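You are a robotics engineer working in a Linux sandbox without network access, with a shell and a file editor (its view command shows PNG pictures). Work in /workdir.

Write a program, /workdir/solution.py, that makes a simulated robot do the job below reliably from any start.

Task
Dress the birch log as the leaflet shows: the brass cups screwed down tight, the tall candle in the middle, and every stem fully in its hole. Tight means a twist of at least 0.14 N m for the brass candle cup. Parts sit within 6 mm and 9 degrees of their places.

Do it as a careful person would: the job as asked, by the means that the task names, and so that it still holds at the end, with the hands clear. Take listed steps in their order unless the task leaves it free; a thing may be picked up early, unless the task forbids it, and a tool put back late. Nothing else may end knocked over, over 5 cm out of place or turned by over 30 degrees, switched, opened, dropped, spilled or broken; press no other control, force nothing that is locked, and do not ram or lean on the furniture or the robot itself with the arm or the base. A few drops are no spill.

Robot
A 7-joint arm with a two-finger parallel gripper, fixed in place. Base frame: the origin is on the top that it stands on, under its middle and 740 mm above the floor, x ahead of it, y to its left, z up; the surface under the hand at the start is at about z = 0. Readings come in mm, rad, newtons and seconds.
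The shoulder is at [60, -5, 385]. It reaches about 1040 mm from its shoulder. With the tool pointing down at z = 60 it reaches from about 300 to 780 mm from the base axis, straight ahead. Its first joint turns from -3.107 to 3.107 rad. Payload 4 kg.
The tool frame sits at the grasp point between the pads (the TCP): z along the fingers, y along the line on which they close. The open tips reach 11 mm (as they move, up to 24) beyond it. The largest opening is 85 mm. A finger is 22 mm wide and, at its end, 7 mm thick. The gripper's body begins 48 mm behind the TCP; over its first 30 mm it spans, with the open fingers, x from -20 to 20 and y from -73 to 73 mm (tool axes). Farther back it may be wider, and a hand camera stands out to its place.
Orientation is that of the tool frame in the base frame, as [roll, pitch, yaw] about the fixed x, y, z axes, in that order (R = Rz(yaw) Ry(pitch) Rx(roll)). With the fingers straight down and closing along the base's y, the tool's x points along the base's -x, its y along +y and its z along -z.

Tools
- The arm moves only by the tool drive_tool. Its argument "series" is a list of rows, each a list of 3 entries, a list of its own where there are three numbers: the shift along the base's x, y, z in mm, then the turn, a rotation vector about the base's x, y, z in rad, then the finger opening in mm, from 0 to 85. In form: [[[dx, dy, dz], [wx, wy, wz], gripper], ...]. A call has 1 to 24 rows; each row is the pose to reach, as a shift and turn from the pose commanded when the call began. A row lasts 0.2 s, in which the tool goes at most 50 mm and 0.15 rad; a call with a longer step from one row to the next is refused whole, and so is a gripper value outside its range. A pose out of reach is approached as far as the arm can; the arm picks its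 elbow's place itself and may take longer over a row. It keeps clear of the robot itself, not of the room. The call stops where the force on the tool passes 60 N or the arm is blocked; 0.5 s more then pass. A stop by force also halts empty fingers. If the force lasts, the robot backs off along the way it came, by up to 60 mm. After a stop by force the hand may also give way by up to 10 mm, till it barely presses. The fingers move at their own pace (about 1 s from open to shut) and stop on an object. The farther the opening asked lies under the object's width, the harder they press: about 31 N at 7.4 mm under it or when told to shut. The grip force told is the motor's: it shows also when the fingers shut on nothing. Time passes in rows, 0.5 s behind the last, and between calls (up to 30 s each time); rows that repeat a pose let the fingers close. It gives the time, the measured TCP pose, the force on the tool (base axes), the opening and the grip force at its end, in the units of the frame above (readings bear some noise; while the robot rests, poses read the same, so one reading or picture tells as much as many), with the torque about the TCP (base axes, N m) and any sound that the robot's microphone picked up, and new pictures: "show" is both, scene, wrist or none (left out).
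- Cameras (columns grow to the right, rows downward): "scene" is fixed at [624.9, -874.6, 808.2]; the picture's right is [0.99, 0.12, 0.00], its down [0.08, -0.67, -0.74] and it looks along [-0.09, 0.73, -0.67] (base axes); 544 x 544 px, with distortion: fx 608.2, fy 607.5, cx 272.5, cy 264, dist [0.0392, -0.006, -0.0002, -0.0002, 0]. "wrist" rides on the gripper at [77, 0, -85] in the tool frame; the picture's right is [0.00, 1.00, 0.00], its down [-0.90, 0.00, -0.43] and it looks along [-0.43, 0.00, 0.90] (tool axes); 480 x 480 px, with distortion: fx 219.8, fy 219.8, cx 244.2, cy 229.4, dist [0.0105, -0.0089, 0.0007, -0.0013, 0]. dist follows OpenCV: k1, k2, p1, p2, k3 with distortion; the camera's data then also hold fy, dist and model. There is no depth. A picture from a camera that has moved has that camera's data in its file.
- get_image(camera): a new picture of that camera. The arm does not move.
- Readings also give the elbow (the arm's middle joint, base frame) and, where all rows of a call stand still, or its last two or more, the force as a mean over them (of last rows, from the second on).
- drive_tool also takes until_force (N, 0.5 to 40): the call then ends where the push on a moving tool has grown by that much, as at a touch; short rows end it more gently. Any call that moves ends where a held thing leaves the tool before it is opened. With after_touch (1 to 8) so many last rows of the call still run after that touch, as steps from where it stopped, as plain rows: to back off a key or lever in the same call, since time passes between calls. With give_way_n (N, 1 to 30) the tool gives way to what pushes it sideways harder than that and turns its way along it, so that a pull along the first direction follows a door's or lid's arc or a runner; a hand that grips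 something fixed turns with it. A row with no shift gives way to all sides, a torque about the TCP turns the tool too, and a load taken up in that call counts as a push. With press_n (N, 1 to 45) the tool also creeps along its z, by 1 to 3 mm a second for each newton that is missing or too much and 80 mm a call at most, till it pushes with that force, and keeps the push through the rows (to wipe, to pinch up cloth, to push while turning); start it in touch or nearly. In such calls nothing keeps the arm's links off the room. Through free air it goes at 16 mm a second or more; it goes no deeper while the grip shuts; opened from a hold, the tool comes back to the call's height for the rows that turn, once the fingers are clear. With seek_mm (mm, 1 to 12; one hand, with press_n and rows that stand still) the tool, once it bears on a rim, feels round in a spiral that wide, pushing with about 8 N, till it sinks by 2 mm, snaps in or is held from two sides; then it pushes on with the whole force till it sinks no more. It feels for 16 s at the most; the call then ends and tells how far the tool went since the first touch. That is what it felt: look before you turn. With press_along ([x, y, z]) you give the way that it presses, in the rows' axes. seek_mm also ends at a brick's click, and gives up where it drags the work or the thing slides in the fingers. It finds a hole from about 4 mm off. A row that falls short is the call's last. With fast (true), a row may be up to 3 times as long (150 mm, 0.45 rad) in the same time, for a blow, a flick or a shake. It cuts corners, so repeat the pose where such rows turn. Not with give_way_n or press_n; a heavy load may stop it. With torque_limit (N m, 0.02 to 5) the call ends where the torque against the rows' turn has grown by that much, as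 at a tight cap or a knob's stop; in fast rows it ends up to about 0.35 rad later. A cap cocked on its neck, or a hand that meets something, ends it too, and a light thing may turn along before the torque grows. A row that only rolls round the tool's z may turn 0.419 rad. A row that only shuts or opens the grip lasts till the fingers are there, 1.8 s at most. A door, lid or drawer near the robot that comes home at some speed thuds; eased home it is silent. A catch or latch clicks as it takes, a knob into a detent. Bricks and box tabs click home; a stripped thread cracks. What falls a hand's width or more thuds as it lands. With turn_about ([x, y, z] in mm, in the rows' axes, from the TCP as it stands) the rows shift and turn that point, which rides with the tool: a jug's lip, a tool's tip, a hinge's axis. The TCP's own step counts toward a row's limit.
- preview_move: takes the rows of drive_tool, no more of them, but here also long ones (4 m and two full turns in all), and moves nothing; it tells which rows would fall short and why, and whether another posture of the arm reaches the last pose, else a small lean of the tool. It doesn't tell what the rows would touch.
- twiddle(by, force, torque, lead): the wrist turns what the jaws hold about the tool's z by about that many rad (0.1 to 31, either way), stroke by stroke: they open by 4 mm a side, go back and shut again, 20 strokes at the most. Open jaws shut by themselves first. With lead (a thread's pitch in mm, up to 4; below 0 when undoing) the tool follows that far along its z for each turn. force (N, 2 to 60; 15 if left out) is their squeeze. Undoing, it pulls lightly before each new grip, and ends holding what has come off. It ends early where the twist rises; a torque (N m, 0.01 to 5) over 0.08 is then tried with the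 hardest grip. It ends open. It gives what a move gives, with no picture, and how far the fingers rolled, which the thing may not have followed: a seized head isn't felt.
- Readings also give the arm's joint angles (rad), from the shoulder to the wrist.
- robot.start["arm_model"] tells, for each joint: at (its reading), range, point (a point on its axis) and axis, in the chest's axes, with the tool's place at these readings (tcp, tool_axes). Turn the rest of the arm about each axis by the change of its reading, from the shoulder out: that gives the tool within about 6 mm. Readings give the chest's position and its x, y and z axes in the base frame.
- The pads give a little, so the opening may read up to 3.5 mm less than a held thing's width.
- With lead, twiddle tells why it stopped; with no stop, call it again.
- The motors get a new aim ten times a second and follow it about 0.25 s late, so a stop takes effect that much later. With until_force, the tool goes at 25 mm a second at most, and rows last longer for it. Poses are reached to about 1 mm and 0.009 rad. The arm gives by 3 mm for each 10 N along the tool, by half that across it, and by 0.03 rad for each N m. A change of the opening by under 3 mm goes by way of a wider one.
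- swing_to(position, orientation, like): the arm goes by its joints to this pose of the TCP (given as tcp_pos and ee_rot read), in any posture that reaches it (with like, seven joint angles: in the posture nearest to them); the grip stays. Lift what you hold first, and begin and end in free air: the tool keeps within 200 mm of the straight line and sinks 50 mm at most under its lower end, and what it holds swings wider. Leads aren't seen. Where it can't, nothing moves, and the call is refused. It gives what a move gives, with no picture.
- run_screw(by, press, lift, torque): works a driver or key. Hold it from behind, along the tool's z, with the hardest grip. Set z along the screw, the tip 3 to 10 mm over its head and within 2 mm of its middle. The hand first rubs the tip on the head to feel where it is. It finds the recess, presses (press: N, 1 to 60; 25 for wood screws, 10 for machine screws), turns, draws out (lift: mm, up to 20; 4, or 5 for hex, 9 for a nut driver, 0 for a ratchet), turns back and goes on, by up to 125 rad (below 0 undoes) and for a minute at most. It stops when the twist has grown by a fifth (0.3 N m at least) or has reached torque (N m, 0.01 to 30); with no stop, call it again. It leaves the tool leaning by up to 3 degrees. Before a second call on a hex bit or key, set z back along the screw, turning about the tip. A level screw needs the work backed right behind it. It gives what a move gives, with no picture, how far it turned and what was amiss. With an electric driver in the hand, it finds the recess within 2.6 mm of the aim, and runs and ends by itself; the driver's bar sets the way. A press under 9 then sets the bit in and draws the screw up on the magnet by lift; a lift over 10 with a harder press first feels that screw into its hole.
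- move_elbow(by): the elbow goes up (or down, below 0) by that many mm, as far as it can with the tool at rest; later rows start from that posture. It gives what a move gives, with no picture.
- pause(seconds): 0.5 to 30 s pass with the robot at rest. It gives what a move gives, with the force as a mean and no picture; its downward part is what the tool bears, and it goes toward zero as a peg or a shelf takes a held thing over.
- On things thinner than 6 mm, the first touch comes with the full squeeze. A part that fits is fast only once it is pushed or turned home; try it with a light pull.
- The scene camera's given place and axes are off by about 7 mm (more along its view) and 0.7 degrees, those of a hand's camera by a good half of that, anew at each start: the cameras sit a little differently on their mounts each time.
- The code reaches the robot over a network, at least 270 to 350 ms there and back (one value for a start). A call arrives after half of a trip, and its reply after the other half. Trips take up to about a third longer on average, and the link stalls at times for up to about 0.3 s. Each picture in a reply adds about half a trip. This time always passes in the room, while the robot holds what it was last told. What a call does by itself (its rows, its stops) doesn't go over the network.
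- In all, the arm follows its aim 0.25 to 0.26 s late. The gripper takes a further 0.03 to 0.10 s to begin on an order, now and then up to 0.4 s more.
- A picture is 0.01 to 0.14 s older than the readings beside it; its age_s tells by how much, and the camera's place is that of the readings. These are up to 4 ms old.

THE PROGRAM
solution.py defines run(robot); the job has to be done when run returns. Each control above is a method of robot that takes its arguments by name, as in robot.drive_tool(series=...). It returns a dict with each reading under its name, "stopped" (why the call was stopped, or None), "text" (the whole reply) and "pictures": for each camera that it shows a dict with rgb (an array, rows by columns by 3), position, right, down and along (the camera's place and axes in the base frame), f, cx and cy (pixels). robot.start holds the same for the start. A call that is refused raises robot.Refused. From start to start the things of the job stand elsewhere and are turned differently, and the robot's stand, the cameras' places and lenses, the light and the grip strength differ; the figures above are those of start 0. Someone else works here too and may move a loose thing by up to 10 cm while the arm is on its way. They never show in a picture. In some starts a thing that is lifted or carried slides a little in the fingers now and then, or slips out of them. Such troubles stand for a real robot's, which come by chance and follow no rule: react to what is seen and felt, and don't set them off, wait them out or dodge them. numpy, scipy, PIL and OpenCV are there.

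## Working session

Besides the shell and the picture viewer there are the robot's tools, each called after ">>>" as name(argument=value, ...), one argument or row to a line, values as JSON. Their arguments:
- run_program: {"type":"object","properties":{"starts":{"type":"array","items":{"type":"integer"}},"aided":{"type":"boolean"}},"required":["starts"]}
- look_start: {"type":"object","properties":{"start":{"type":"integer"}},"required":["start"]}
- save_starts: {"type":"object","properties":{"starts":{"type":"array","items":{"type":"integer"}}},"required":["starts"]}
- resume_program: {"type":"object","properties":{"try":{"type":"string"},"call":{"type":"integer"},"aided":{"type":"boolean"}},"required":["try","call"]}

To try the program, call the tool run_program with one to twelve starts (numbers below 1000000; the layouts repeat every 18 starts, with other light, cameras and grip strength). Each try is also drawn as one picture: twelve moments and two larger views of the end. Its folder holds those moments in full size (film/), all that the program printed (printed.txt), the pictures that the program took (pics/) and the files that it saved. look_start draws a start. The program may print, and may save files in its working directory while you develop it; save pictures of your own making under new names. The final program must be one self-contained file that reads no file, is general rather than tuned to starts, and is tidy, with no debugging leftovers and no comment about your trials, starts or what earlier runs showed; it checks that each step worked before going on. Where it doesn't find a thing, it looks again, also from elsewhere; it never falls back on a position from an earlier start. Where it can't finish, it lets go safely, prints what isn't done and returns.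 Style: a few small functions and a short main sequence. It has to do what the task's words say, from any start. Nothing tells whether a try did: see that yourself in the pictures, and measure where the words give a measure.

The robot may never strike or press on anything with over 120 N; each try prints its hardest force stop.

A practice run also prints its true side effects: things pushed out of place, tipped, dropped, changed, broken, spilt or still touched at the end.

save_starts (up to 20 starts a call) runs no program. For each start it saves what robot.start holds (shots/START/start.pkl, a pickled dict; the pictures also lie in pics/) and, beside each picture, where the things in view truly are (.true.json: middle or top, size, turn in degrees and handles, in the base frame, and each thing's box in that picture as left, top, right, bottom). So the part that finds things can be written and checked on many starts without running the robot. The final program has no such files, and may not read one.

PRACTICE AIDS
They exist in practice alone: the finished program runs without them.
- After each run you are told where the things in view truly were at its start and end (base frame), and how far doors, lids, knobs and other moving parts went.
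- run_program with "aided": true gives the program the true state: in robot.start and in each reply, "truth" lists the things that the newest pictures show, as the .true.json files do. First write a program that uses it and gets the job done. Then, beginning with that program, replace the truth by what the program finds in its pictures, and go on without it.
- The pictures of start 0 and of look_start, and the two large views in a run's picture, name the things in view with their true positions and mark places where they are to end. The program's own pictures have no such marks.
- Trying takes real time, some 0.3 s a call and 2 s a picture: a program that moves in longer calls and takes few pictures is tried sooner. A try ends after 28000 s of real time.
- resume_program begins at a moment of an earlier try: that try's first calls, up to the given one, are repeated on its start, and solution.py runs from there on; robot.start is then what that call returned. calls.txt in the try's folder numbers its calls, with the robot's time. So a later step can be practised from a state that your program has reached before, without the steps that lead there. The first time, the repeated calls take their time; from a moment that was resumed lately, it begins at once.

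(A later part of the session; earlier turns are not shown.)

```bash
cd /workdir && cat src/p3_robot.py
```

```text
# ---------------------------------------------------------------- the robot

class Arm:
    """The robot's controls, in absolute poses."""

    def __init__(self, robot):
        self.robot, self.mount, self.gap = robot, np.zeros(6), 85
        self.hold = None    # the part in the hand, in the tool frame
        self.taken = None   # the same, as it lay in the fingers when it was gripped or last slid
        self.note(robot.start)

    def note(self, reading):
        """Take in a reply. Tells why the call was stopped, if it was."""
        self.reading, self.joints = reading, np.array(reading['joint angles'])
        self.position, self.rot = tool_pose(reading)
        if self.hold and reading['gripper_force'] < 0.4 and self.squeeze() < 0.25:
            kind, self.hold = self.hold.kind, None
            raise Failed(f'the {kind} slipped out of the fingers')
        return reading['stopped']

    def look(self):
        self.note({**self.reading, **self.robot.get_image(camera='wrist')})
        return View(self.reading, self.mount)

    def grip(self, gap):
        self.gap = float(gap)
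        self.note(self.robot.drive_tool(series=[[[0, 0, 0], [0, 0, 0], self.gap]] * 2))

    def squeeze(self):
        return np.mean([self.robot.pause(seconds=0.5)['gripper_force'] for _ in range(3)])

    def clasp(self, shape):
        """Close the fingers on a part, on a brittle one by ever so little. Tells whether they hold it."""
        if not shape.brittle:
            for under in (5.5, 9.5):
                self.grip(shape.width - under)
                if self.reading['gripper_force'] > 7:
                    return True
            return False
        gap, touched = shape.width + 2, False
        while gap > shape.width - 2.5:
            self.grip(gap + 6)
            self.grip(gap)
            force = self.squeeze() if self.reading['gripper_force'] > 0.15 else 0
            if force > 1.5:
                return True
            touched |= force > 0.3
            gap -= 0.05 if touched else 0.25
        return False

    def follow(self, positions, rots, touch=None):
        """Go through these poses, one to a row. Tells whether the arm was stopped on the way."""
        guard = {'until_force': touch} if touch else {}
        for chunk in np.array_split(np.arange(len(positions)), (len(positions) + 23) // 24):
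            rows = [[(positions[k] - self.position).tolist(),
                     Rotation.from_matrix(rots[k] @ self.rot.T).as_rotvec().tolist(), self.gap] for k in chunk]
            if self.note(self.robot.drive_tool(series=rows, **guard)):
                return True
        return False

    def through(self, positions, rots, step=42, touch=None):
        """Go through these poses in straight lines, step mm to a row at the most."""
        points, turns = [self.position], [self.rot]
        for position, rot in zip(positions, rots):
            spin = Rotation.from_matrix(rot @ turns[-1].T).as_rotvec()
            along = np.linspace(0, 1, int(max(norm(position - points[-1]) / step, norm(spin) / 0.135)) + 2)[1:]
            points.extend(points[-1] + np.outer(along, position - points[-1]))
            turns.extend(turn(spin, along) @ turns[-1])
        return self.follow(points[1:], turns[1:], touch)

    def drive(self, *stops, rot=None, step=42, touch=None):
        return self.through(stops, [self.rot if rot is None else rot] * len(stops), step, touch)

    def settle(self, position, rot, touch=None):
        """Go to a nearby pose as exactly as the arm can."""
        for _ in range(3):
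            if self.drive(position, rot=rot, step=15, touch=touch):
                raise Failed('something is in the way')
            if norm(self.position - position) < 0.9:
                break

    def rise(self):
        if self.position[2] < 220:
            self.drive(np.r_[self.position[:2], 230])

    def travel(self, room, position, rot, joints):
        """Go to a pose in free air."""
        self.rise()
        start, goal = polar(self.position, self.rot, self.joints), polar(position, rot, joints)
        positions, rots = route(room, start, goal, self.reading['finger_gap'], self.hold)
        if self.through(positions[1:], rots[1:]):
            raise Failed('the arm was stopped on its way')
        sag = forward(joints)[0][2] - self.reading['elbow'][2]
        if sag > 50:
            self.note(self.robot.move_elbow(by=sag))

    def go_above(self, room, plan):
        self.travel(room, plan.top, plan.rot, plan.joints)


# ---------------------------------------------------------------- looking

def view_from(arm, room, position, azimuth, lean=0):
    """A picture with the hand pointing down, and the camera on the side that azimuth tells."""
    outward = turn(Z, np.radians(azimuth)) @ X
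    rot = frame(-leaning(lean, -outward), outward)
    arm.travel(room, position, rot, best_posture(room, [position], rot)[1])
    return arm.look()


def survey(arm, room, shift=0):
    """Look the whole table over, and find the log and all parts that are not yet mounted."""
    arm.grip(85)
    rings = [(azimuth, 340, 0) for azimuth in range(-50, 116, 33)] + [(azimuth, 470, 27) for azimuth in range(95, -56, -25)]
    views = [view_from(arm, room, turn(Z, np.radians(azimuth + shift)) @ [radius, 0, 345], azimuth + shift, lean)
             for azimuth, radius, lean in rings]
    if room.log is None:
        log, _ = fit_log_outline(find_log(views), views, 6)
        fits = [fit_log_holes(log + Z * half_turn, views, HOLES, arm.mount, 1, (12, 6, 3, 2)) for half_turn in (0, np.pi)]
        log, mount, seen = max(fits, key=lambda result: len(result[2]))
        if len(seen) < 12:
            raise Failed('the log is not in sight')
        room.log, arm.mount = log, mount
        views = [View(view.reading, mount) for view in views]
    else:
        locate_log(arm, room, views, far=True)
    read_table(views, room, [seat.kind for seat in SEATS if seat not in room.done])
    return views


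def calibrate(arm, room, views):
    """Find the camera's true mount from close pictures of the log's holes."""
    azimuth = np.degrees(np.arctan2(room.log[1], room.log[0]))
    for twist in (-60, 0, 60):
        aim = placed(room.log, np.array([[twist, 0, 0.0]]))[0]
        position = aim - turn(Z, np.radians(azimuth + twist)) @ [10, 0, -175]
        views = views + [view_from(arm, room, position * max(1, 350 / norm(position[:2])) ** (1 - Z), azimuth + twist)]
    room.log, arm.mount, _ = fit_log_holes(room.log, views, HOLES, arm.mount, 1, (4, 2, 1.5))


def locate_log(arm, room, views, far=False):
    """Measure the log again; with far, also where it would be if it had been moved."""
    log, quality = fit_log_outline(room.log, views, 2)
    if far:
        other = find_log(views)
        other[2] += np.pi * np.round((log[2] - other[2]) / np.pi)
        other, other_quality = fit_log_outline(other, views, 6)
        if other_quality > quality + 0.08 and norm(other - log) < 160:
            log, quality = other, other_quality
    if quality < 0.2:
        raise Failed('the log is not where it was')
    room.log = fit_log_holes(log, views, [hole for hole in HOLES if hole not in room.done], arm.mount)[0]


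def look_round(arm, room, position, rot, spread):
    """Pictures from both sides of a pose, as far out as there is room, and then from the pose itself."""
    arm.drive(position, rot=rot)
    views = []
    for side in (1, -1):
        for stop in position + np.outer([side, 0.6 * side], spread * unit(rot[:, 1] * [1, 1, 0])):
            clear = hand_clearance(room, np.linspace(position, stop, 5)[1:], rot, arm.gap).min()
            if clear > 12 and best_posture(room, [position, stop], rot)[0] > 0.05:
                arm.drive(stop, rot=rot, step=30)
                views.append(arm.look())
                break
    arm.drive(position, rot=rot, step=30)
    return views + [arm.look()]


def measure_hold(arm, view):
    """Find how the part lies in the fingers, and tell how well it shows.

    One picture tells little about depth, so the part counts as unmoved unless it has clearly slid.
    """
    def steady(part):
        tilt = (0.05, 0.015, 0.05) if part.shape.stem else 0.015
        return fit(part, [view], (1, 1.5, 0.7), tilt, arm.rot, lambda *pose: np.square(pose[2]).sum(1), (2.0, 0.8))

    taken = arm.taken.moved(arm.position, arm.rot)
    part = steady(taken)
    slid = fit(taken, [view], (5, 1.5, 4), (0.08, 0.2, 0.08), arm.rot, lambda *pose: norm(pose[2]), (3.0, 1.5, 0.8))
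    if likeness(slid, [view]) > likeness(part, [view]) + 0.1:
        part, arm.taken = slid, slid.seen_from(arm.position, arm.rot)
    arm.hold = part.seen_from(arm.position, arm.rot)
    return likeness(part, [view])


# ---------------------------------------------------------------- taking and leaving

def choose_grip(room, part, holds):
    """Score, hold and reach for a part, and a spot to move it to first if it cannot go straight in."""
    direct = (*direct_grip(room, part, holds), None)
    if direct[0] > 0:
        return direct
    score, *moving = moving_grip(room, part, holds)
    return (min(score, 1) - 3, *moving) if min(score, 1) - 3 > direct[0] else direct


def look_closely(arm, room, part, plan):
    """Measure a loose part from above. Returns the pictures."""
    arm.go_above(room, plan)
    views = look_round(arm, room, plan.top, plan.rot, 80)
    kept = fit_resting(part, views, room, 3)
    station = part.shape.middle if part.shape.stem else part.shape.profile[-1][0] / 2
    score, found = recognise(part.kind, kept.tip + station * kept.axis, views, room)
    if score < likeness(kept, views) + 0.1:
        score, found = likeness(kept, views), kept
    if score < 0.3:
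        raise Failed(f'the {part.kind} is not where it was')
    part.tip, part.axis, part.sunk = found.tip, found.axis, found.sunk
    return views


def grip_at(arm, hold, part, rot):
    """Bring the open fingers round a part and close them on it."""
    position, rot = aligned(hold, part, rot)
    hover, gap = position - BACK_OFF * rot[:, 2], arm.gap
    arm.drive(hover, rot=rot)
    arm.drive(position, rot=rot, step=3, touch=2.5)
    if 1.2 < norm(arm.position - position) < 5:
        arm.drive(position, rot=rot, step=1, touch=2.5)
    if norm(arm.position - position) > 5 or not arm.clasp(part.shape):
        arm.grip(gap)
        arm.drive(hover, step=12)
        raise Failed(f'the fingers did not get the {part.kind}')
    held = part.seen_from(arm.position, arm.rot)
    arm.hold = arm.taken = held.moved(-held.middle[1] * Y)


def take(arm, room, part, hold, plan, views):
    """Measure a loose part from close by, grip it and lift it."""
    arm.grip(plan.gap)
    arm.go_above(room, plan)
    views = views + look_round(arm, room, plan.position - BACK_OFF * plan.rot[:, 2], plan.rot, 55)
    found = fit_resting(part, views[-4:], room, 2)
    if likeness(found, views[-1:]) < 0.25:
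        raise Failed(f'the {part.kind} is not where it was')
    grip_at(arm, hold, found, plan.rot)
    room.loose.remove(part)
    lifted = arm.position + Z * (36 if found.axis[2] > 0.9 else 12)
    arm.drive(lifted, step=6)
    arm.drive(lifted - BACK_OFF * arm.rot[:, 2], plan.top, step=25)


def let_go(arm, gap):
    """Open the fingers and draw them back."""
    arm.hold = None
    arm.grip(gap)
    arm.drive(arm.position - BACK_OFF * arm.rot[:, 2], step=12)


def set_down(arm, room, spot=None):
    """Leave what the hand holds on free table, at spot or wherever there is room."""
    shape = arm.hold.shape
    rests = [shape.rest, (90, shape.width / 2)] if shape.stem else [UPRIGHT, shape.rest]
    spots = [spot] if spot else [other for rest in rests for other in resting_spots(room, arm.hold.kind, rest)]
    plan, spot = max(((reach_to_leave(room, arm.hold, other), other) for other in spots), key=lambda option: option[0].score)
    if plan.rot is None:
        raise Failed(f'there is no room to put the {spot.kind} down')
    arm.go_above(room, plan)
    arm.drive(plan.position + 25 * Z, rot=plan.rot)
    arm.drive(plan.position - 8 * Z, rot=plan.rot, step=1.2, touch=1.5)
    room.loose.append(arm.hold.moved(arm.position, arm.rot))
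    let_go(arm, plan.gap)


def fetch(arm, room, seat):
    """Get a part for this seat into the hand, with a grip by which it can be mounted."""
    holds = mounting_holds(room, seat)
    parts = [part for part in room.loose if part.kind == seat.kind]
    if not parts:
        raise Failed(f'no loose {seat.kind} is in sight')
    part = max(parts, key=lambda part: direct_grip(room, part, holds)[0])
    for _ in range(4):
        score, hold, plan, spot = choose_grip(room, part, holds)
        if score > -15:
            views = look_closely(arm, room, part, plan)
            score, hold, plan, spot = choose_grip(room, part, holds)
        if score <= -15:
            break
        take(arm, room, part, hold, plan, views)
        if spot is None:
            return
        set_down(arm, room, spot)
        part = room.loose[-1]
    raise Failed(f'there is no good way to grip the {seat.kind}')


# ---------------------------------------------------------------- mounting

def bring_to(arm, room, seat):
    """Carry the held part to just before its seat, and measure both. Returns the plan."""
    plan = reach_to_mount(room, arm.hold, seat)
    for far in (True, False):
        if plan.score < -15:
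            raise Failed(f'the {seat.kind} cannot be mounted as it is held')
        if far:
            arm.go_above(room, plan)
        else:
            if norm(Rotation.from_matrix(plan.rot @ arm.rot.T).as_rotvec()) > 0.3:
                arm.go_above(room, plan)
            hover = plan.position + 50 * on_log(room.log, seat).axis
            arm.drive(np.r_[hover[:2], arm.position[2]], hover, rot=plan.rot)
        view = arm.look()
        locate_log(arm, room, [view], far)
        if measure_hold(arm, view) < 0.2:
            raise Failed(f'the {seat.kind} does not lie well in the fingers')
        plan = reach_to_mount(room, arm.hold, seat) if far else plan
    return plan


def advance(arm, mouth, depth, force):
    """Line the held part up with a mouth and feel it in by depth. Tells how deep it went."""
    position, rot = aligned(arm.hold, mouth, arm.rot)
    arm.settle(position + 6 * mouth.axis, rot, 3)
    arm.drive(position - depth * mouth.axis, rot=rot, step=1, touch=force)
    return (position - arm.position) @ mouth.axis


def press_home(arm, axis, way):
    """Push the held part on against this axis till it goes no farther, by way at most. Tells how far it went."""
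    start, rot = arm.position, arm.rot
    for _ in range(4):
        before = arm.position
        if not arm.drive(start - way * axis, rot=rot, step=1, touch=3.5) or norm(arm.position - before) < 1:
            break
    return (start - arm.position) @ axis


def push_in(arm, room, seat):
    """Put the held stem or candle into its hole, down to the bottom. After a miss, aim a little aside."""
    full, shape = depth_of(seat), seat.shape
    for miss in (0 * X, X, -X, Y, -Y, 2 * X, -2 * X):
        mouth = on_log(room.log, seat)
        aside = frame(mouth.axis, arm.rot[:, 0]) @ miss * (2.5 if shape.stem else 1.4)
        depth = advance(arm, mouth.moved(aside), 9, 1.3 if shape.brittle else 3.5)
        if depth > 7:
            depth += press_home(arm, mouth.axis, full + 5 - depth)
            if depth > full - 7:
                return
        arm.drive(arm.position + (depth + 12) * mouth.axis, step=4)
        view = arm.look()
        locate_log(arm, room, [view])
        measure_hold(arm, view)
    raise Failed(f'the {seat.kind} does not go into its hole')


def screw_on(arm, room, seat):
    """Set the held cup on its stud and screw it down tight."""
    if arm.hold.axis[2] > -np.cos(np.radians(8)) or arm.reading['finger_gap'] > seat.shape.width + 2:
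        raise Failed('the cup lies askew in the fingers')
    arm.hold = Part('cup', arm.hold.middle + seat.shape.middle * Z, -Z)
    stud = on_log(room.log, seat)
    if not -5 < advance(arm, stud, 12, 3) < 10:
        raise Failed('the cup does not sit on its stud')
    arm.hold = None
    for _ in range(6):
        stop = arm.note(arm.robot.twiddle(by=8, force=20, torque=0.2, lead=1.25))
        arm.gap = arm.reading['finger_gap']
        if stop:
            break
        if norm((stud.tip - arm.position)[:2]) > 1:
            arm.drive(np.r_[stud.tip[:2], arm.position[2]], step=1, touch=4)
    if 'torque asked' not in str(stop):
        let_go(arm, 55)
        raise Failed('the cup does not get tight')


def seated(room, seat, views):
    """The part in a seat as the pictures show it, how far it stands out and how well it shows."""
    home = on_log(room.log, home_of(seat))
    home.sunk = True
    part = fit(home, views, (1, 1, 5), 0.02, frame(home.axis, X), lambda *pose: np.square(pose[2]).sum(1) / 3, (2.0, 0.9))
    return part, (part.tip - home.tip) @ home.axis, likeness(part, views)


def mount(arm, room, seat):
    """Fetch a part, mount it and check that it sits."""
    fetch(arm, room, seat)
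    plan = bring_to(arm, room, seat)
    hold = arm.hold
    (screw_on if seat.kind == 'cup' else push_in)(arm, room, seat)
    for again in (seat.kind != 'cup', seat.kind != 'cup', False):
        let_go(arm, max(plan.gap, arm.gap))
        views = look_round(arm, room, arm.position, arm.rot, 40)
        locate_log(arm, room, views)
        part, out, score = seated(room, seat, views)
        if score < 0.25:
            raise Failed(f'the {seat.kind} is not in its place')
        if out < 3 or not again:
            break
        grip_at(arm, hold, part, arm.rot)
        press_home(arm, part.axis, out + 4)
    room.done[seat] = home_of(seat)


def free_hand(arm, room):
    """Leave on the table what the hand still holds, and rise."""
    if arm.hold:
        arm.drive(arm.position + 40 * (arm.rot @ arm.hold.axis), step=8)
        set_down(arm, room)
    arm.rise()


def run(robot):
    arm, room = Arm(robot), Room()
    arm.drive(np.r_[arm.position[:2], max(arm.position[2], 350)])
    calibrate(arm, room, survey(arm, room))
    for seat in SEATS:
        for attempt in range(3):
            try:
                if attempt:
                    free_hand(arm, room)
                    survey(arm, room, (0, 12, -12)[attempt])
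                mount(arm, room, seat)
                break
            except (Failed, robot.Refused) as trouble:
                report(trouble)
        else:
            free_hand(arm, room)
    arm.rise()
```

```bash
cd /workdir && cat src/p2_planner.py && cat src/dev.py && cat off.py && cat build.py
```

```text
# ---------------------------------------------------------------- the arm's postures

SHOULDER, UPPER_ARM, FOREARM, HAND = np.array([60, 0, 384.8]), 420.8, 314.4, 309.5
JOINT_AXES = np.array([Z, Y, -Z, Y, -Z, Y, -Z])
JOINT_LIMITS = np.array([3.05, 2.2, 3.05, 2.53, 3.05, 2.04, 3.05])
SWIVELS = np.radians(np.repeat(np.arange(-60, 61, 10), 2))


def forward(joints):
    """Elbow, wrist, TCP and tool rotation for rows of joint angles."""
    rot, points = np.eye(3), [SHOULDER]
    for k, length in enumerate([0, UPPER_ARM, 0, FOREARM, 0, HAND, 0]):
        rot = rot @ turn(JOINT_AXES[k], joints[..., k])
        points += [points[-1] + length * rot[..., 2]] if length else []
    return *points[1:], rot @ turn(Z, np.pi)


def postures(position, rot):
    """Joint angles for a tool pose, one row for each elbow swivel and wrist bend, and their ease."""
    wrist = position - HAND * rot[:, 2] - SHOULDER
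    span, towards = min(norm(wrist), UPPER_ARM + FOREARM - 0.01), unit(wrist)
    bend = np.arccos(np.clip((span ** 2 - UPPER_ARM ** 2 - FOREARM ** 2) / (2 * UPPER_ARM * FOREARM), -1, 1))
    rise = np.arctan2(FOREARM * np.sin(bend), UPPER_ARM + FOREARM * np.cos(bend))
    aside = np.stack([np.cos(SWIVELS), np.sin(SWIVELS)], -1) @ frame(towards, Z).T[:2]
    elbow = np.cos(rise) * towards + np.sin(rise) * aside
    ahead, flip = np.sign(elbow[:, :2] @ wrist[:2]), np.resize([1, -1], len(SWIVELS))
    q1, q2 = np.arctan2(ahead * elbow[:, 1], ahead * elbow[:, 0]), ahead * np.arccos(elbow[:, 2])
    upper = turn(Z, q1) @ turn(Y, q2)
    forearm = np.einsum('nij,ni->nj', upper, wrist - UPPER_ARM * elbow)
    q3 = -np.arctan2(forearm[:, 1], forearm[:, 0])
    rest = (upper @ turn(-Z, q3) @ turn(Y, bend)).transpose(0, 2, 1) @ rot @ turn(Z, np.pi)
    joints = np.stack([q1, q2, q3, np.full_like(q1, bend), -np.arctan2(flip * rest[:, 1, 2], flip * rest[:, 0, 2]),
                       flip * np.arccos(rest[:, 2, 2].clip(-1, 1)),
                       -np.arctan2(flip * rest[:, 2, 1], -flip * rest[:, 2, 0])], -1)
    ease = np.minimum((JOINT_LIMITS - abs(joints)).min(1), np.minimum(0.1 + abs(joints[:, 5]), bend - 0.2))
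    ease -= abs(joints[:, 4]) > np.where(flip > 0, 2.2, 0.95)
    return joints, np.minimum(ease, 0.4) - 0.1 * abs(SWIVELS) - 0.02 * abs(joints[:, [2, 4, 6]]).sum(1) * (ease > 0.2)


def arm_clearance(room, joints):
    elbow, wrist, _, _ = forward(joints)
    along = np.linspace(0, 1, 5)[:, None, None]
    points = np.concatenate([elbow + along * (wrist - elbow), elbow + 0.6 * along * (SHOULDER - elbow)])
    return room.fixed_distance(points).min(0) - 48


def best_posture(room, positions, rot):
    """The easiest way to hold rot at all these positions: its ease and the joints at the last one."""
    joints, ease = map(np.array, zip(*[postures(position, rot) for position in positions]))
    ease = ease.min(0) - (abs(np.diff(joints, axis=0)).max((0, 2), initial=0) > 1.2)
    clear = np.min([arm_clearance(room, rows) for rows in joints], 0)
    ease -= 0.005 * np.maximum(45 - clear, 0) + (clear < 10)
    return ease.max(), joints[-1, ease.argmax()]


# ---------------------------------------------------------------- keeping clear

def hand_points(gap):
    """Points on the hand in the tool frame, and the room that each of them needs."""
    blocks = finger_blocks(gap).reshape(-1, 2, 2, 2, 3)
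    three = np.array([[1, 0], [0.5, 0.5], [0, 1]])
    fingers = np.unique(np.einsum('ai,cj,nibjd->nabcd', three, three, blocks).reshape(-1, 3).round(1), axis=0)
    body = ([(0, 0, z, 42) for z in range(-115, -320, -28)]
            + [(x, 0, -98, 22) for x in (45, 65, 83)] + [(-42, y, z, 20) for y in (-10, 10) for z in (-92, -110)]
            + [(x, y, -149, 20) for x in (40, 64) for y in (-32, 0, 32)])
    body = np.array(body, float)
    return np.r_[fingers, body[:, :3]], np.r_[4 * ramp(-fingers[:, 2], 15, 50), body[:, 3]]


def hand_clearance(room, positions, rots, gap, but=None, hold=None):
    """How far the hand, and what it holds, stays from everything in each of these poses."""
    points, radii = hand_points(gap)
    if hold:
        stations, sizes = np.r_[[(0, STEM_RADIUS)], hold.shape.bulk].T
        points, radii = np.r_[points, hold.tip + np.outer(stations, hold.axis)], np.r_[radii, sizes]
    points = positions[..., None, :] + points @ np.swapaxes(rots, -1, -2)
    return (room.distance(points, but, floor=-3) - radii).min(-1)


def polar(position, rot, joints):
    """A tool pose as azimuth, radius, height, lean (3) and roll, with the roll wound as the joints are."""
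    offset = position - SHOULDER
    azimuth = np.arctan2(offset[1], offset[0])
    rot = turn(Z, -azimuth) @ rot
    lean = unit(np.cross(-Z, rot[:, 2])) * np.arccos(np.clip(-rot[2, 2], -1, 1))
    rest = (turn(lean, 1) @ frame(-Z, X)).T @ rot
    wound = -joints[6] - joints[4] * np.cos(joints[5])
    roll = wound + (np.arctan2(rest[1, 0], rest[0, 0]) - wound + np.pi) % (2 * np.pi) - np.pi
    return np.r_[azimuth, norm(offset[:2]), offset[2], lean, roll]


def route(room, start, goal, gap, hold):
    """Tool poses from start to goal, as polar gives them. The path bows up and inward as far as needed."""
    count = int(max(abs(goal - start) * [(start[1] + goal[1]) / 70, 1 / 35, 1 / 35, 9, 9, 9, 8])) + 3
    along = np.linspace(0, 1, count)[:, None]
    line, bow, routes = start + along * (goal - start), np.sqrt(np.sin(np.pi * along).clip(0)), []
    for rise, pull in ((0, 0), (50, 0), (50, 0.5), (100, 0.5), (100, 1), (160, 1)):
        path = line + bow * (pull * ([0, 420, 0, 0, 0, 0, 0] - line) * [0, 1, 0, 0.5, 0.5, 0.5, 0] + [0, 0, rise, 0, 0, 0, 0])
        around = turn(Z, path[:, 0])
        positions = SHOULDER + path[:, 1:2] * around[:, :, 0] + path[:, 2:3] * Z
        rots = around @ Rotation.from_rotvec(path[:, 3:6]).as_matrix() @ frame(-Z, X) @ turn(Z, path[:, 6])
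        span = norm(positions - HAND * rots[:, :, 2] - SHOULDER)
        clear = np.minimum.reduce([hand_clearance(room, positions, rots, gap, hold=hold), span - 215, 765 - span])
        routes.append((clear.min(), positions, rots))
        if clear.min() > min(40, clear[0] - 3, clear[-1] - 3):
            return positions, rots
    return max(routes, key=lambda option: option[0])[1:]


# ---------------------------------------------------------------- choosing grips

BACK_OFF, ABOVE, UPRIGHT = 65, 130, (0, 0)
ROLLS = np.radians(np.arange(0, 360, 10))


@dataclass
class Reach:
    """A tool pose to work at, with the way there from above."""
    score: float
    position: np.ndarray = None
    rot: np.ndarray = None
    gap: float = 0
    top: np.ndarray = None
    joints: np.ndarray = None


def make_hold(kind, angle, bite, skew=0):
    """A part in the tool frame. At angle 0 it points along the fingers, at 90 towards the camera."""
    shape, angle, skew = SHAPES[kind], np.radians(angle), np.radians(skew)
    axis = -np.array([np.sin(angle) * np.cos(skew), np.sin(skew), np.cos(angle) * np.cos(skew)])
    return Part(kind, (finger_reach(shape.width) - bite) * Z - shape.middle * axis, axis)


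def aligned(hold, target, rot):
    """The tool pose nearest to rot that brings the held part to target."""
    axis = rot @ hold.axis
    swing = np.cross(axis, target.axis)
    rot = turn(unit(swing), np.arctan2(norm(swing), axis @ target.axis)) @ rot
    return target.tip - rot @ hold.tip, rot


def reach(room, hold, target, gaps, but=None, entry=None):
    """The best way to have the hand where hold coincides with target.

    gaps are the openings to choose from, the widest first. The hand comes and goes along its
    fingers; with entry, it comes that way with the part.
    """
    rots = frame(target.axis, Z) @ turn(Z, ROLLS) @ frame(hold.axis, Z).T
    rots = rots[rots[:, 2, 2] < -0.35]
    if not len(rots):
        return Reach(-99)
    positions, back = target.tip - rots @ hold.tip, -rots[:, :, 2]
    comfort = 5 * (back[:, 2] - 1) - 4 * abs(rots[:, 2, 1]) * (entry is None)
    shut = hand_clearance(room, positions, rots, hold.shape.width, but)
    best = Reach(-99)
    for k in np.argsort(-np.minimum(shut, 8) - comfort):
        if min(shut[k], 8) + comfort[k] < best.score or shut[k] < -6:
            break
        position, rot = positions[k], rots[k]
        hover = position + (BACK_OFF * back[k] if entry is None else entry)
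        top = np.r_[hover[:2], max(hover[2] + 0.6 * ABOVE, 290 if entry is not None else 230)]
        way = np.r_[np.linspace(position, position + BACK_OFF * back[k], 5), np.linspace(position, hover, 3),
                    np.linspace(hover, top, 5)]
        ease, joints = best_posture(room, [position, hover, top], rot)
        for narrower, gap in enumerate(gaps if ease > 0.05 else []):
            clear = min(hand_clearance(room, way, rot, gap, but).min(), shut[k], 8)
            score = clear + 2 * min(clear - 3, 0) + comfort[k] + 12 * (ease - 0.4) - 1.2 * narrower
            if score > best.score:
                best = Reach(score, position, rot, gap, top, joints)
            if clear >= 7:
                break
    return best


def reach_to_take(room, hold, part, but=None):
    width = hold.shape.width + 45 * abs(hold.axis[1]) * (hold.kind in ('pine', 'cone'))
    return reach(room, hold, part, [min(width + spare, 85) for spare in (24, 15, 9)], but or part)


def depth_of(seat):
    return HOLE_DEPTH if seat.shape.stem else STUD_TOP - CUP_SEAT if seat.kind == 'cup' else SOCKET_DEPTH


def home_of(seat):
    """A part that sits fully home in its seat."""
    return seat.moved(-depth_of(seat) * seat.axis)


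def reach_to_mount(room, hold, seat):
    home = on_log(room.log, home_of(seat))
    return reach(room, hold, home, [hold.shape.width + spare for spare in (12, 7, 4)], seat, 55 * home.axis)


def reach_to_leave(room, hold, spot, but=None):
    return reach(room, hold, spot, [min(hold.shape.width + 24 + 45 * abs(hold.axis[1]), 85)], but, 50 * Z)


def mounting_holds(room, seat):
    """The holds that suit a seat, with the merit of each."""
    angles = [0] if seat.kind == 'cup' else [30, 40, 50, 60, 70] if seat.shape.stem else [0, 20, 40, 60]
    bites = [9] if seat.kind == 'cup' else [11, 7] if seat.shape.stem else [11, 2]
    holds = [(make_hold(seat.kind, angle, bite), 0.3 * (bite - 11) - 0.06 * max(angle - 45 * bool(seat.shape.stem), 0))
             for angle in angles for bite in bites]
    return [(hold, merit + min(reach_to_mount(room, hold, seat).score - 2, 3)) for hold, merit in holds]


def direct_grip(room, part, holds, but=None):
    """The best grip on a part by which it can be mounted: its score, the hold and the reach."""
    best = max(merit for _, merit in holds)
    options = [(hold, merit - best, reach_to_take(room, hold, part, but)) for hold, merit in holds if merit > best - 9]
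    return max(((take.score + merit, hold, take) for hold, merit, take in options), key=lambda option: option[0])


def resting_spots(room, kind, rest, but=None):
    """Poses in which a part could be left on free table, the roomiest places first."""
    cells = GROUND[::4, ::4][room.table_margin(GROUND[::4, ::4]) > 130]
    merit = np.minimum(room.distance(cells + 25 * Z, but, floor=-999), 120) - 0.2 * abs(norm(cells) - 500)
    tilt, height = rest
    for _ in range(5):
        centre = cells[merit.argmax()]
        merit = np.where(norm(cells - centre) < 70, -999, merit)
        for yaw in np.radians([0, 45, -45, 90, -90, 135, -135, 180] if tilt else [0]):
            axis = leaning(tilt, turn(Z, yaw) @ unit(-centre))
            yield Part(kind, (centre - 0.7 * SHAPES[kind].middle * axis) * [1, 1, 0] + height * Z, axis)


def moving_grip(room, part, holds):
    """A grip by which a part can be moved to where it is easy to take: score, hold, reach, spot."""
    skews = (0, 25, -25, 50, -50) if part.shape.stem else (0,)
    takes = []
    for skew in skews:
        for angle in np.arange(-150, 181, 15):
            for bite in (11, 6, 2) if part.kind != 'cup' else (5, 2) if angle else (9, 5):
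                hold = make_hold(part.kind, angle, bite, skew)
                take = reach_to_take(room, hold, part)
                takes.append((take.score + 0.4 * (bite - 11) - 0.1 * abs(skew) - (angle < 0), hold, take))
                if take.score > 3 or take.rot is None:
                    break
        if skew <= 0 and max(option[0] for option in takes) > 0:
            break
    takes = sorted(takes, key=lambda option: -option[0])[:8]
    best = (-99, None, None, None)
    upturned = part.kind == 'cup' and part.axis[2] < -0.7
    stands = not part.shape.stem and (part.sunk or part.kind == 'cup' and not upturned)
    for spot in resting_spots(room, part.kind, UPRIGHT if stands else part.shape.rest, part):
        later = 3 if upturned else direct_grip(room, spot, holds, part)[0]
        for score, hold, take in takes:
            if min(score, later) > best[0] + 0.5:
                total = min(score, later, reach_to_leave(room, hold, spot, part).score + 2)
                best = max(best, (total, hold, take, spot), key=lambda option: option[0])
        if best[0] > min(takes[0][0] - 1, 2):
            break
    return best
# ================= development logging =================
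import pickle, time, traceback, functools
_F=open('log.txt','w'); _S={'arm':None,'truth':[],'n':0,'pics':[],'calls':0}
_N={'brass candle cup':'cup','short candle':'short candle','tall candle':'tall candle','pine cone':'cone','berry sprig':'berry','white rose':'rose','pine sprig':'pine','birch log':'log'}
def L(*a):
    arm=_S['arm']; print('%4d c%d p%d'%(arm.reading['t'] if arm else 0,_S['calls'],len(_S['pics'])),*a,file=_F,flush=True)
def report(t): L('!!! FAILED',t); print(int(_S['arm'].reading['t']),str(t)[:40])
def r1(v): return str(np.round(v,1).tolist()).replace(' ','')
def _err(part,rot=None):
    T=[t for t in _S['truth'] if _N.get(t['name'])==part.kind]
    if not T: return 'no truth'
    t=min(T,key=lambda t:norm(np.array(t['centre'])-part.middle)); Ln=t['size'][2]; e=part.tip+part.axis*Ln/2-t['centre']
    dt=np.degrees(np.arccos(np.clip(part.axis[2],-1,1)))-t['tilt']; dy=(np.degrees(np.arctan2(part.axis[1],part.axis[0]))-t['yaw']+270)%360-180
    return 'e%s tilt%d%+.0f yaw%+.0f'%(r1(e if rot is None else rot.T@e),t['tilt'],dt,dy if t['tilt']>15 else 0)
def _logerr(log):
    T=[t for t in _S['truth'] if t['name']=='birch log']
    return r1(log[:2]-T[0]['centre'][:2])+' %.1f'%((np.degrees(log[2])-T[0]['yaw']+180)%360-180) if T else r1(log*[1,1,57.3])
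def _hold(h): return 'mid%s ang%.0f skew%.0f'%(r1(h.middle),np.degrees(np.arctan2(-h.axis[0],-h.axis[2])),np.degrees(np.arcsin(h.axis[1])))
class _Robot:
    def __init__(s,r): s.r=r; s.start=r.start; s.Refused=r.Refused
    def __getattr__(s,n):
        def f(**k):
            try: o=getattr(s.r,n)(**k); _S['calls']+=1
            except s.Refused as e: L('   REFUSED',n,e,str(k)[:200] if n!='swing_to' else r1(k['position'])+str(np.round(k['like'],2))); raise
            if o.get('truth') and o.get('pictures'): _S['truth']=o['truth']
            if 'wrist' in (o.get('pictures') or {}):
                a=_S['arm']; _S['pics'].append(1); room=_S.get('room')
                pickle.dump(dict(reading={**a.reading,**o},mount=a.mount,hold=a.hold and vars(a.hold),log=room and room.log),open('p%03d.pkl'%len(_S['pics']),'wb'))
            if o.get('heard'): L('    HEARD',o['heard'])
            if n=='move_elbow': L('    elbow',int(k['by']),o['elbow'][2]-_S['arm'].reading['elbow'][2])
            if o.get('stopped') or n=='twiddle': L('   ',n,'stop:',str(o['stopped'])[:70],'F',o.get('force'),'z',o['tcp_pos'][2],'gap',o['finger_gap'],[(k,v) for k,v in o.items() if 'roll' in k])
            return o
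        return f
def _wrap(name,after):
    f=globals()[name]
    @functools.wraps(f)
    def g(*a,**k):
        r=f(*a,**k)
        try: m=after(r,*a,**k); m is not None and L(name,m)
        except Exception as e: L(name,'logfail',repr(e))
        return r
    globals()[name]=g
def _dump(room,name):
    d=dict(vars(room)); d['loose']=[(p.kind,p.tip,p.axis) for p in room.loose]; d['done']=[SEATS.index(s) for s in room.done]; d['mount']=_S['arm'].mount; pickle.dump(d,open(name,'wb'))
def _sv(r,arm,room,*a):
    _S['room']=room; _S['n']+=1; _dump(room,'room%d.pkl'%_S['n']); return ' '.join('%s%.2f'%(p.kind[:2],getattr(p,'score',0)) for p in room.loose)+' n=%d'%len(room.loose)
_wrap('survey',_sv)
_wrap('calibrate',lambda r,arm,room,v:r1(arm.mount*[1,1,1,57,57,57])+' log '+_logerr(room.log))
_wrap('locate_log',lambda r,arm,room,*a,**k:_logerr(room.log))
_wrap('measure_hold',lambda r,arm,*a:'%.2f %s %s'%(r,_hold(arm.hold),_err(arm.hold.moved(arm.position,arm.rot),arm.rot)))
_wrap('choose_grip',lambda r,room,part,holds:'%s %s %.1f %s gap%s lean%s %s'%(part.kind,r1(part.middle),r[0],r[1] and _hold(r[1]),r[2] and r[2].gap,r[2] and r[2].rot is not None and int(np.degrees(np.arccos(-r[2].rot[2,2]))),'MOVE' if r[3] else ''))
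_wrap('look_closely',lambda r,arm,room,part,plan:'%.2f %s'%(likeness(part,r),_err(part)))
_wrap('aligned',lambda r,hold,target,rot:('target '+_err(target)) if _S['arm'].hold is None else None)
_wrap('take',lambda r,arm,*a:_hold(arm.hold))
_wrap('set_down',lambda r,arm,room,*a:r1(room.loose[-1].middle))
_wrap('bring_to',lambda r,arm,room,seat:'score %.1f gap %.0f lean %.0f yz %.2f'%(r.score,r.gap,np.degrees(np.arccos(-r.rot[2,2])),r.rot[2,1]))
_wrap('advance',lambda r,arm,*a:'depth %.1f'%r)
_wrap('press_home',lambda r,arm,axis,way:'%.1f of %.1f'%(r,way))
_cl=Arm.clasp
def _clasp(arm,shape):
    r=_cl(arm,shape); L('clasp',r,'asked %.1f gap %.1f F %.1f'%(arm.gap,arm.reading['finger_gap'],arm.reading['gripper_force'])); return r
Arm.clasp=_clasp
def _seated(r,room,seat,views):
    home=on_log(room.log,home_of(seat)); T=[t for t in _S['truth'] if _N.get(t['name'])==seat.kind]
    m='%s seat%d fit out %.1f like %.2f'%(seat.kind,SEATS.index(seat),r[1],r[2])
    if T:
        t=min(T,key=lambda t:norm(np.array(t['centre'])-home.middle)); e=frame(home.axis,Z if home.axis[2]<.99 else X).T@(t['centre']-home.tip-home.axis*t['size'][2]/2); m+=' TRUE up/side/out %s tilt %d'%(r1(e),t['tilt'])
    return m+' ======'
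_wrap('seated',_seated)
_ArmInit=Arm.__init__
def _ai(self,robot): _S['arm']=None; _ArmInit(self,robot); _S['arm']=self
Arm.__init__=_ai
_run=run
def run(robot):
    try: _run(_Robot(robot))
    except Exception: L(traceback.format_exc()); print(traceback.format_exc()[-90:])
    L('end')
import pickle,json,glob,time,numpy as np
from main import *
from PIL import Image
NAME={'brass candle cup':'cup','short candle':'short candle','tall candle':'tall candle','pine cone':'cone','berry sprig':'berry','white rose':'rose','pine sprig':'pine','birch log':'log'}
def truth(s):
    T={}
    for c in('scene','wrist'):
        for t in json.load(open(f'shots/{s%18}/pics/000_{c}.true.json'))['things']: T[(t['name'],tuple(t['centre']))]=t
    return [dict(t,kind=NAME.get(t['name'],t['name'])) for t in T.values()]
def readings(run): return [o for o in pickle.load(open(f'runs/{run}/log.pkl','rb')) if 'wrist' in o.get('pictures',{})]
def draw(view,parts,scale=1,mask=True):
    im=view.picture['rgb'].copy()
    if mask: im=(im*(0.5+0.5*view.maps['clear'][...,None])).astype(np.uint8)
    im=cv2.resize(im,None,fx=scale,fy=scale,interpolation=cv2.INTER_CUBIC)
    for p in parts:
        if isinstance(p,np.ndarray): pts=[p]
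        else: pts=[outline(d,a,p.tip[None],p.axis[None],view.place)[0][0] for c,d,a in outline_groups(p.shape)]
        for P in pts:
            for u,v in (view.project(P)+.5)*scale-.5:
                if 0<u<im.shape[1] and 0<v<im.shape[0]: cv2.circle(im,(int(round(u)),int(round(v))),1,(0,255,255),-1)
    return im
def save(ims,cols,name='v/a.png'):
    ims=list(ims); ims+=[ims[0]*0]*(-len(ims)%cols); Image.fromarray(np.vstack([np.hstack(ims[i:i+cols]) for i in range(0,len(ims),cols)])).save(name)
def pic(run,n):
    d=pickle.load(open(f'runs/{run}/p{n:03d}.pkl','rb')); v=View(d['reading'],d['mount']); v.log=d['log']; v.truth=[dict(t,kind=NAME.get(t['name'],t['name'])) for t in d['reading'].get('truth',[])]
    v.pos,v.rot=tool_pose(d['reading']); v.hold=d['hold'] and Part(**d['hold']); return v
def crop(view,parts,centre,half=80,scale=4):
    im=draw(view,parts,scale,False); u,v=(view.project(centre)*scale).astype(int); h=half*scale
    im=np.pad(im,((h,h),(h,h),(0,0))); return im[v:v+2*h,u:u+2*h]
def true_part(t):
    y=np.radians(t['yaw']-90);k=np.radians(t['tilt']); a=np.array([np.cos(y)*np.sin(k),np.sin(y)*np.sin(k),np.cos(k)])
    return Part(t['kind'],np.array(t['centre'])-a*t['size'][2]/2,a)
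def npics(run): return len(glob.glob(f'runs/{run}/p[0-9]*.pkl'))
def takes(run):
    "picture numbers of pre-grasp views and kinds"
    out=[];kind=None
    for l in open(f'runs/{run}/log.txt'):
        w=l.split()
        if len(w)>4 and w[3]=='choose_grip': kind=w[4]+(' candle' if w[5]=='candle' else '')
        if len(w)>4 and w[3]=='aligned': out.append((int(w[2][1:]),kind))
    return out
def load_room(run,n):
    d=pickle.load(open(f'runs/{run}/room{n}.pkl','rb')); r=Room(); r.__dict__.update(d); r.loose=[Part(*p) for p in d['loose']]; r.done={SEATS[k]:home_of(SEATS[k]) for k in d['done']}
    if r.table_half is None: r.table=r.leaflet.copy(); r.table_half=np.array([2000,200.])
    return r
import glob,sys
main=''.join(open(f).read() for f in sorted(glob.glob('/workdir/src/p*.py')))
open('/workdir/main.py','w').write(main)
if len(sys.argv)>1:
    open('/workdir/solution.py','w').write(main+''.join('\n\n'+open(f'/workdir/src/{n}.py').read() for n in sys.argv[1:] if n!='final'))
```

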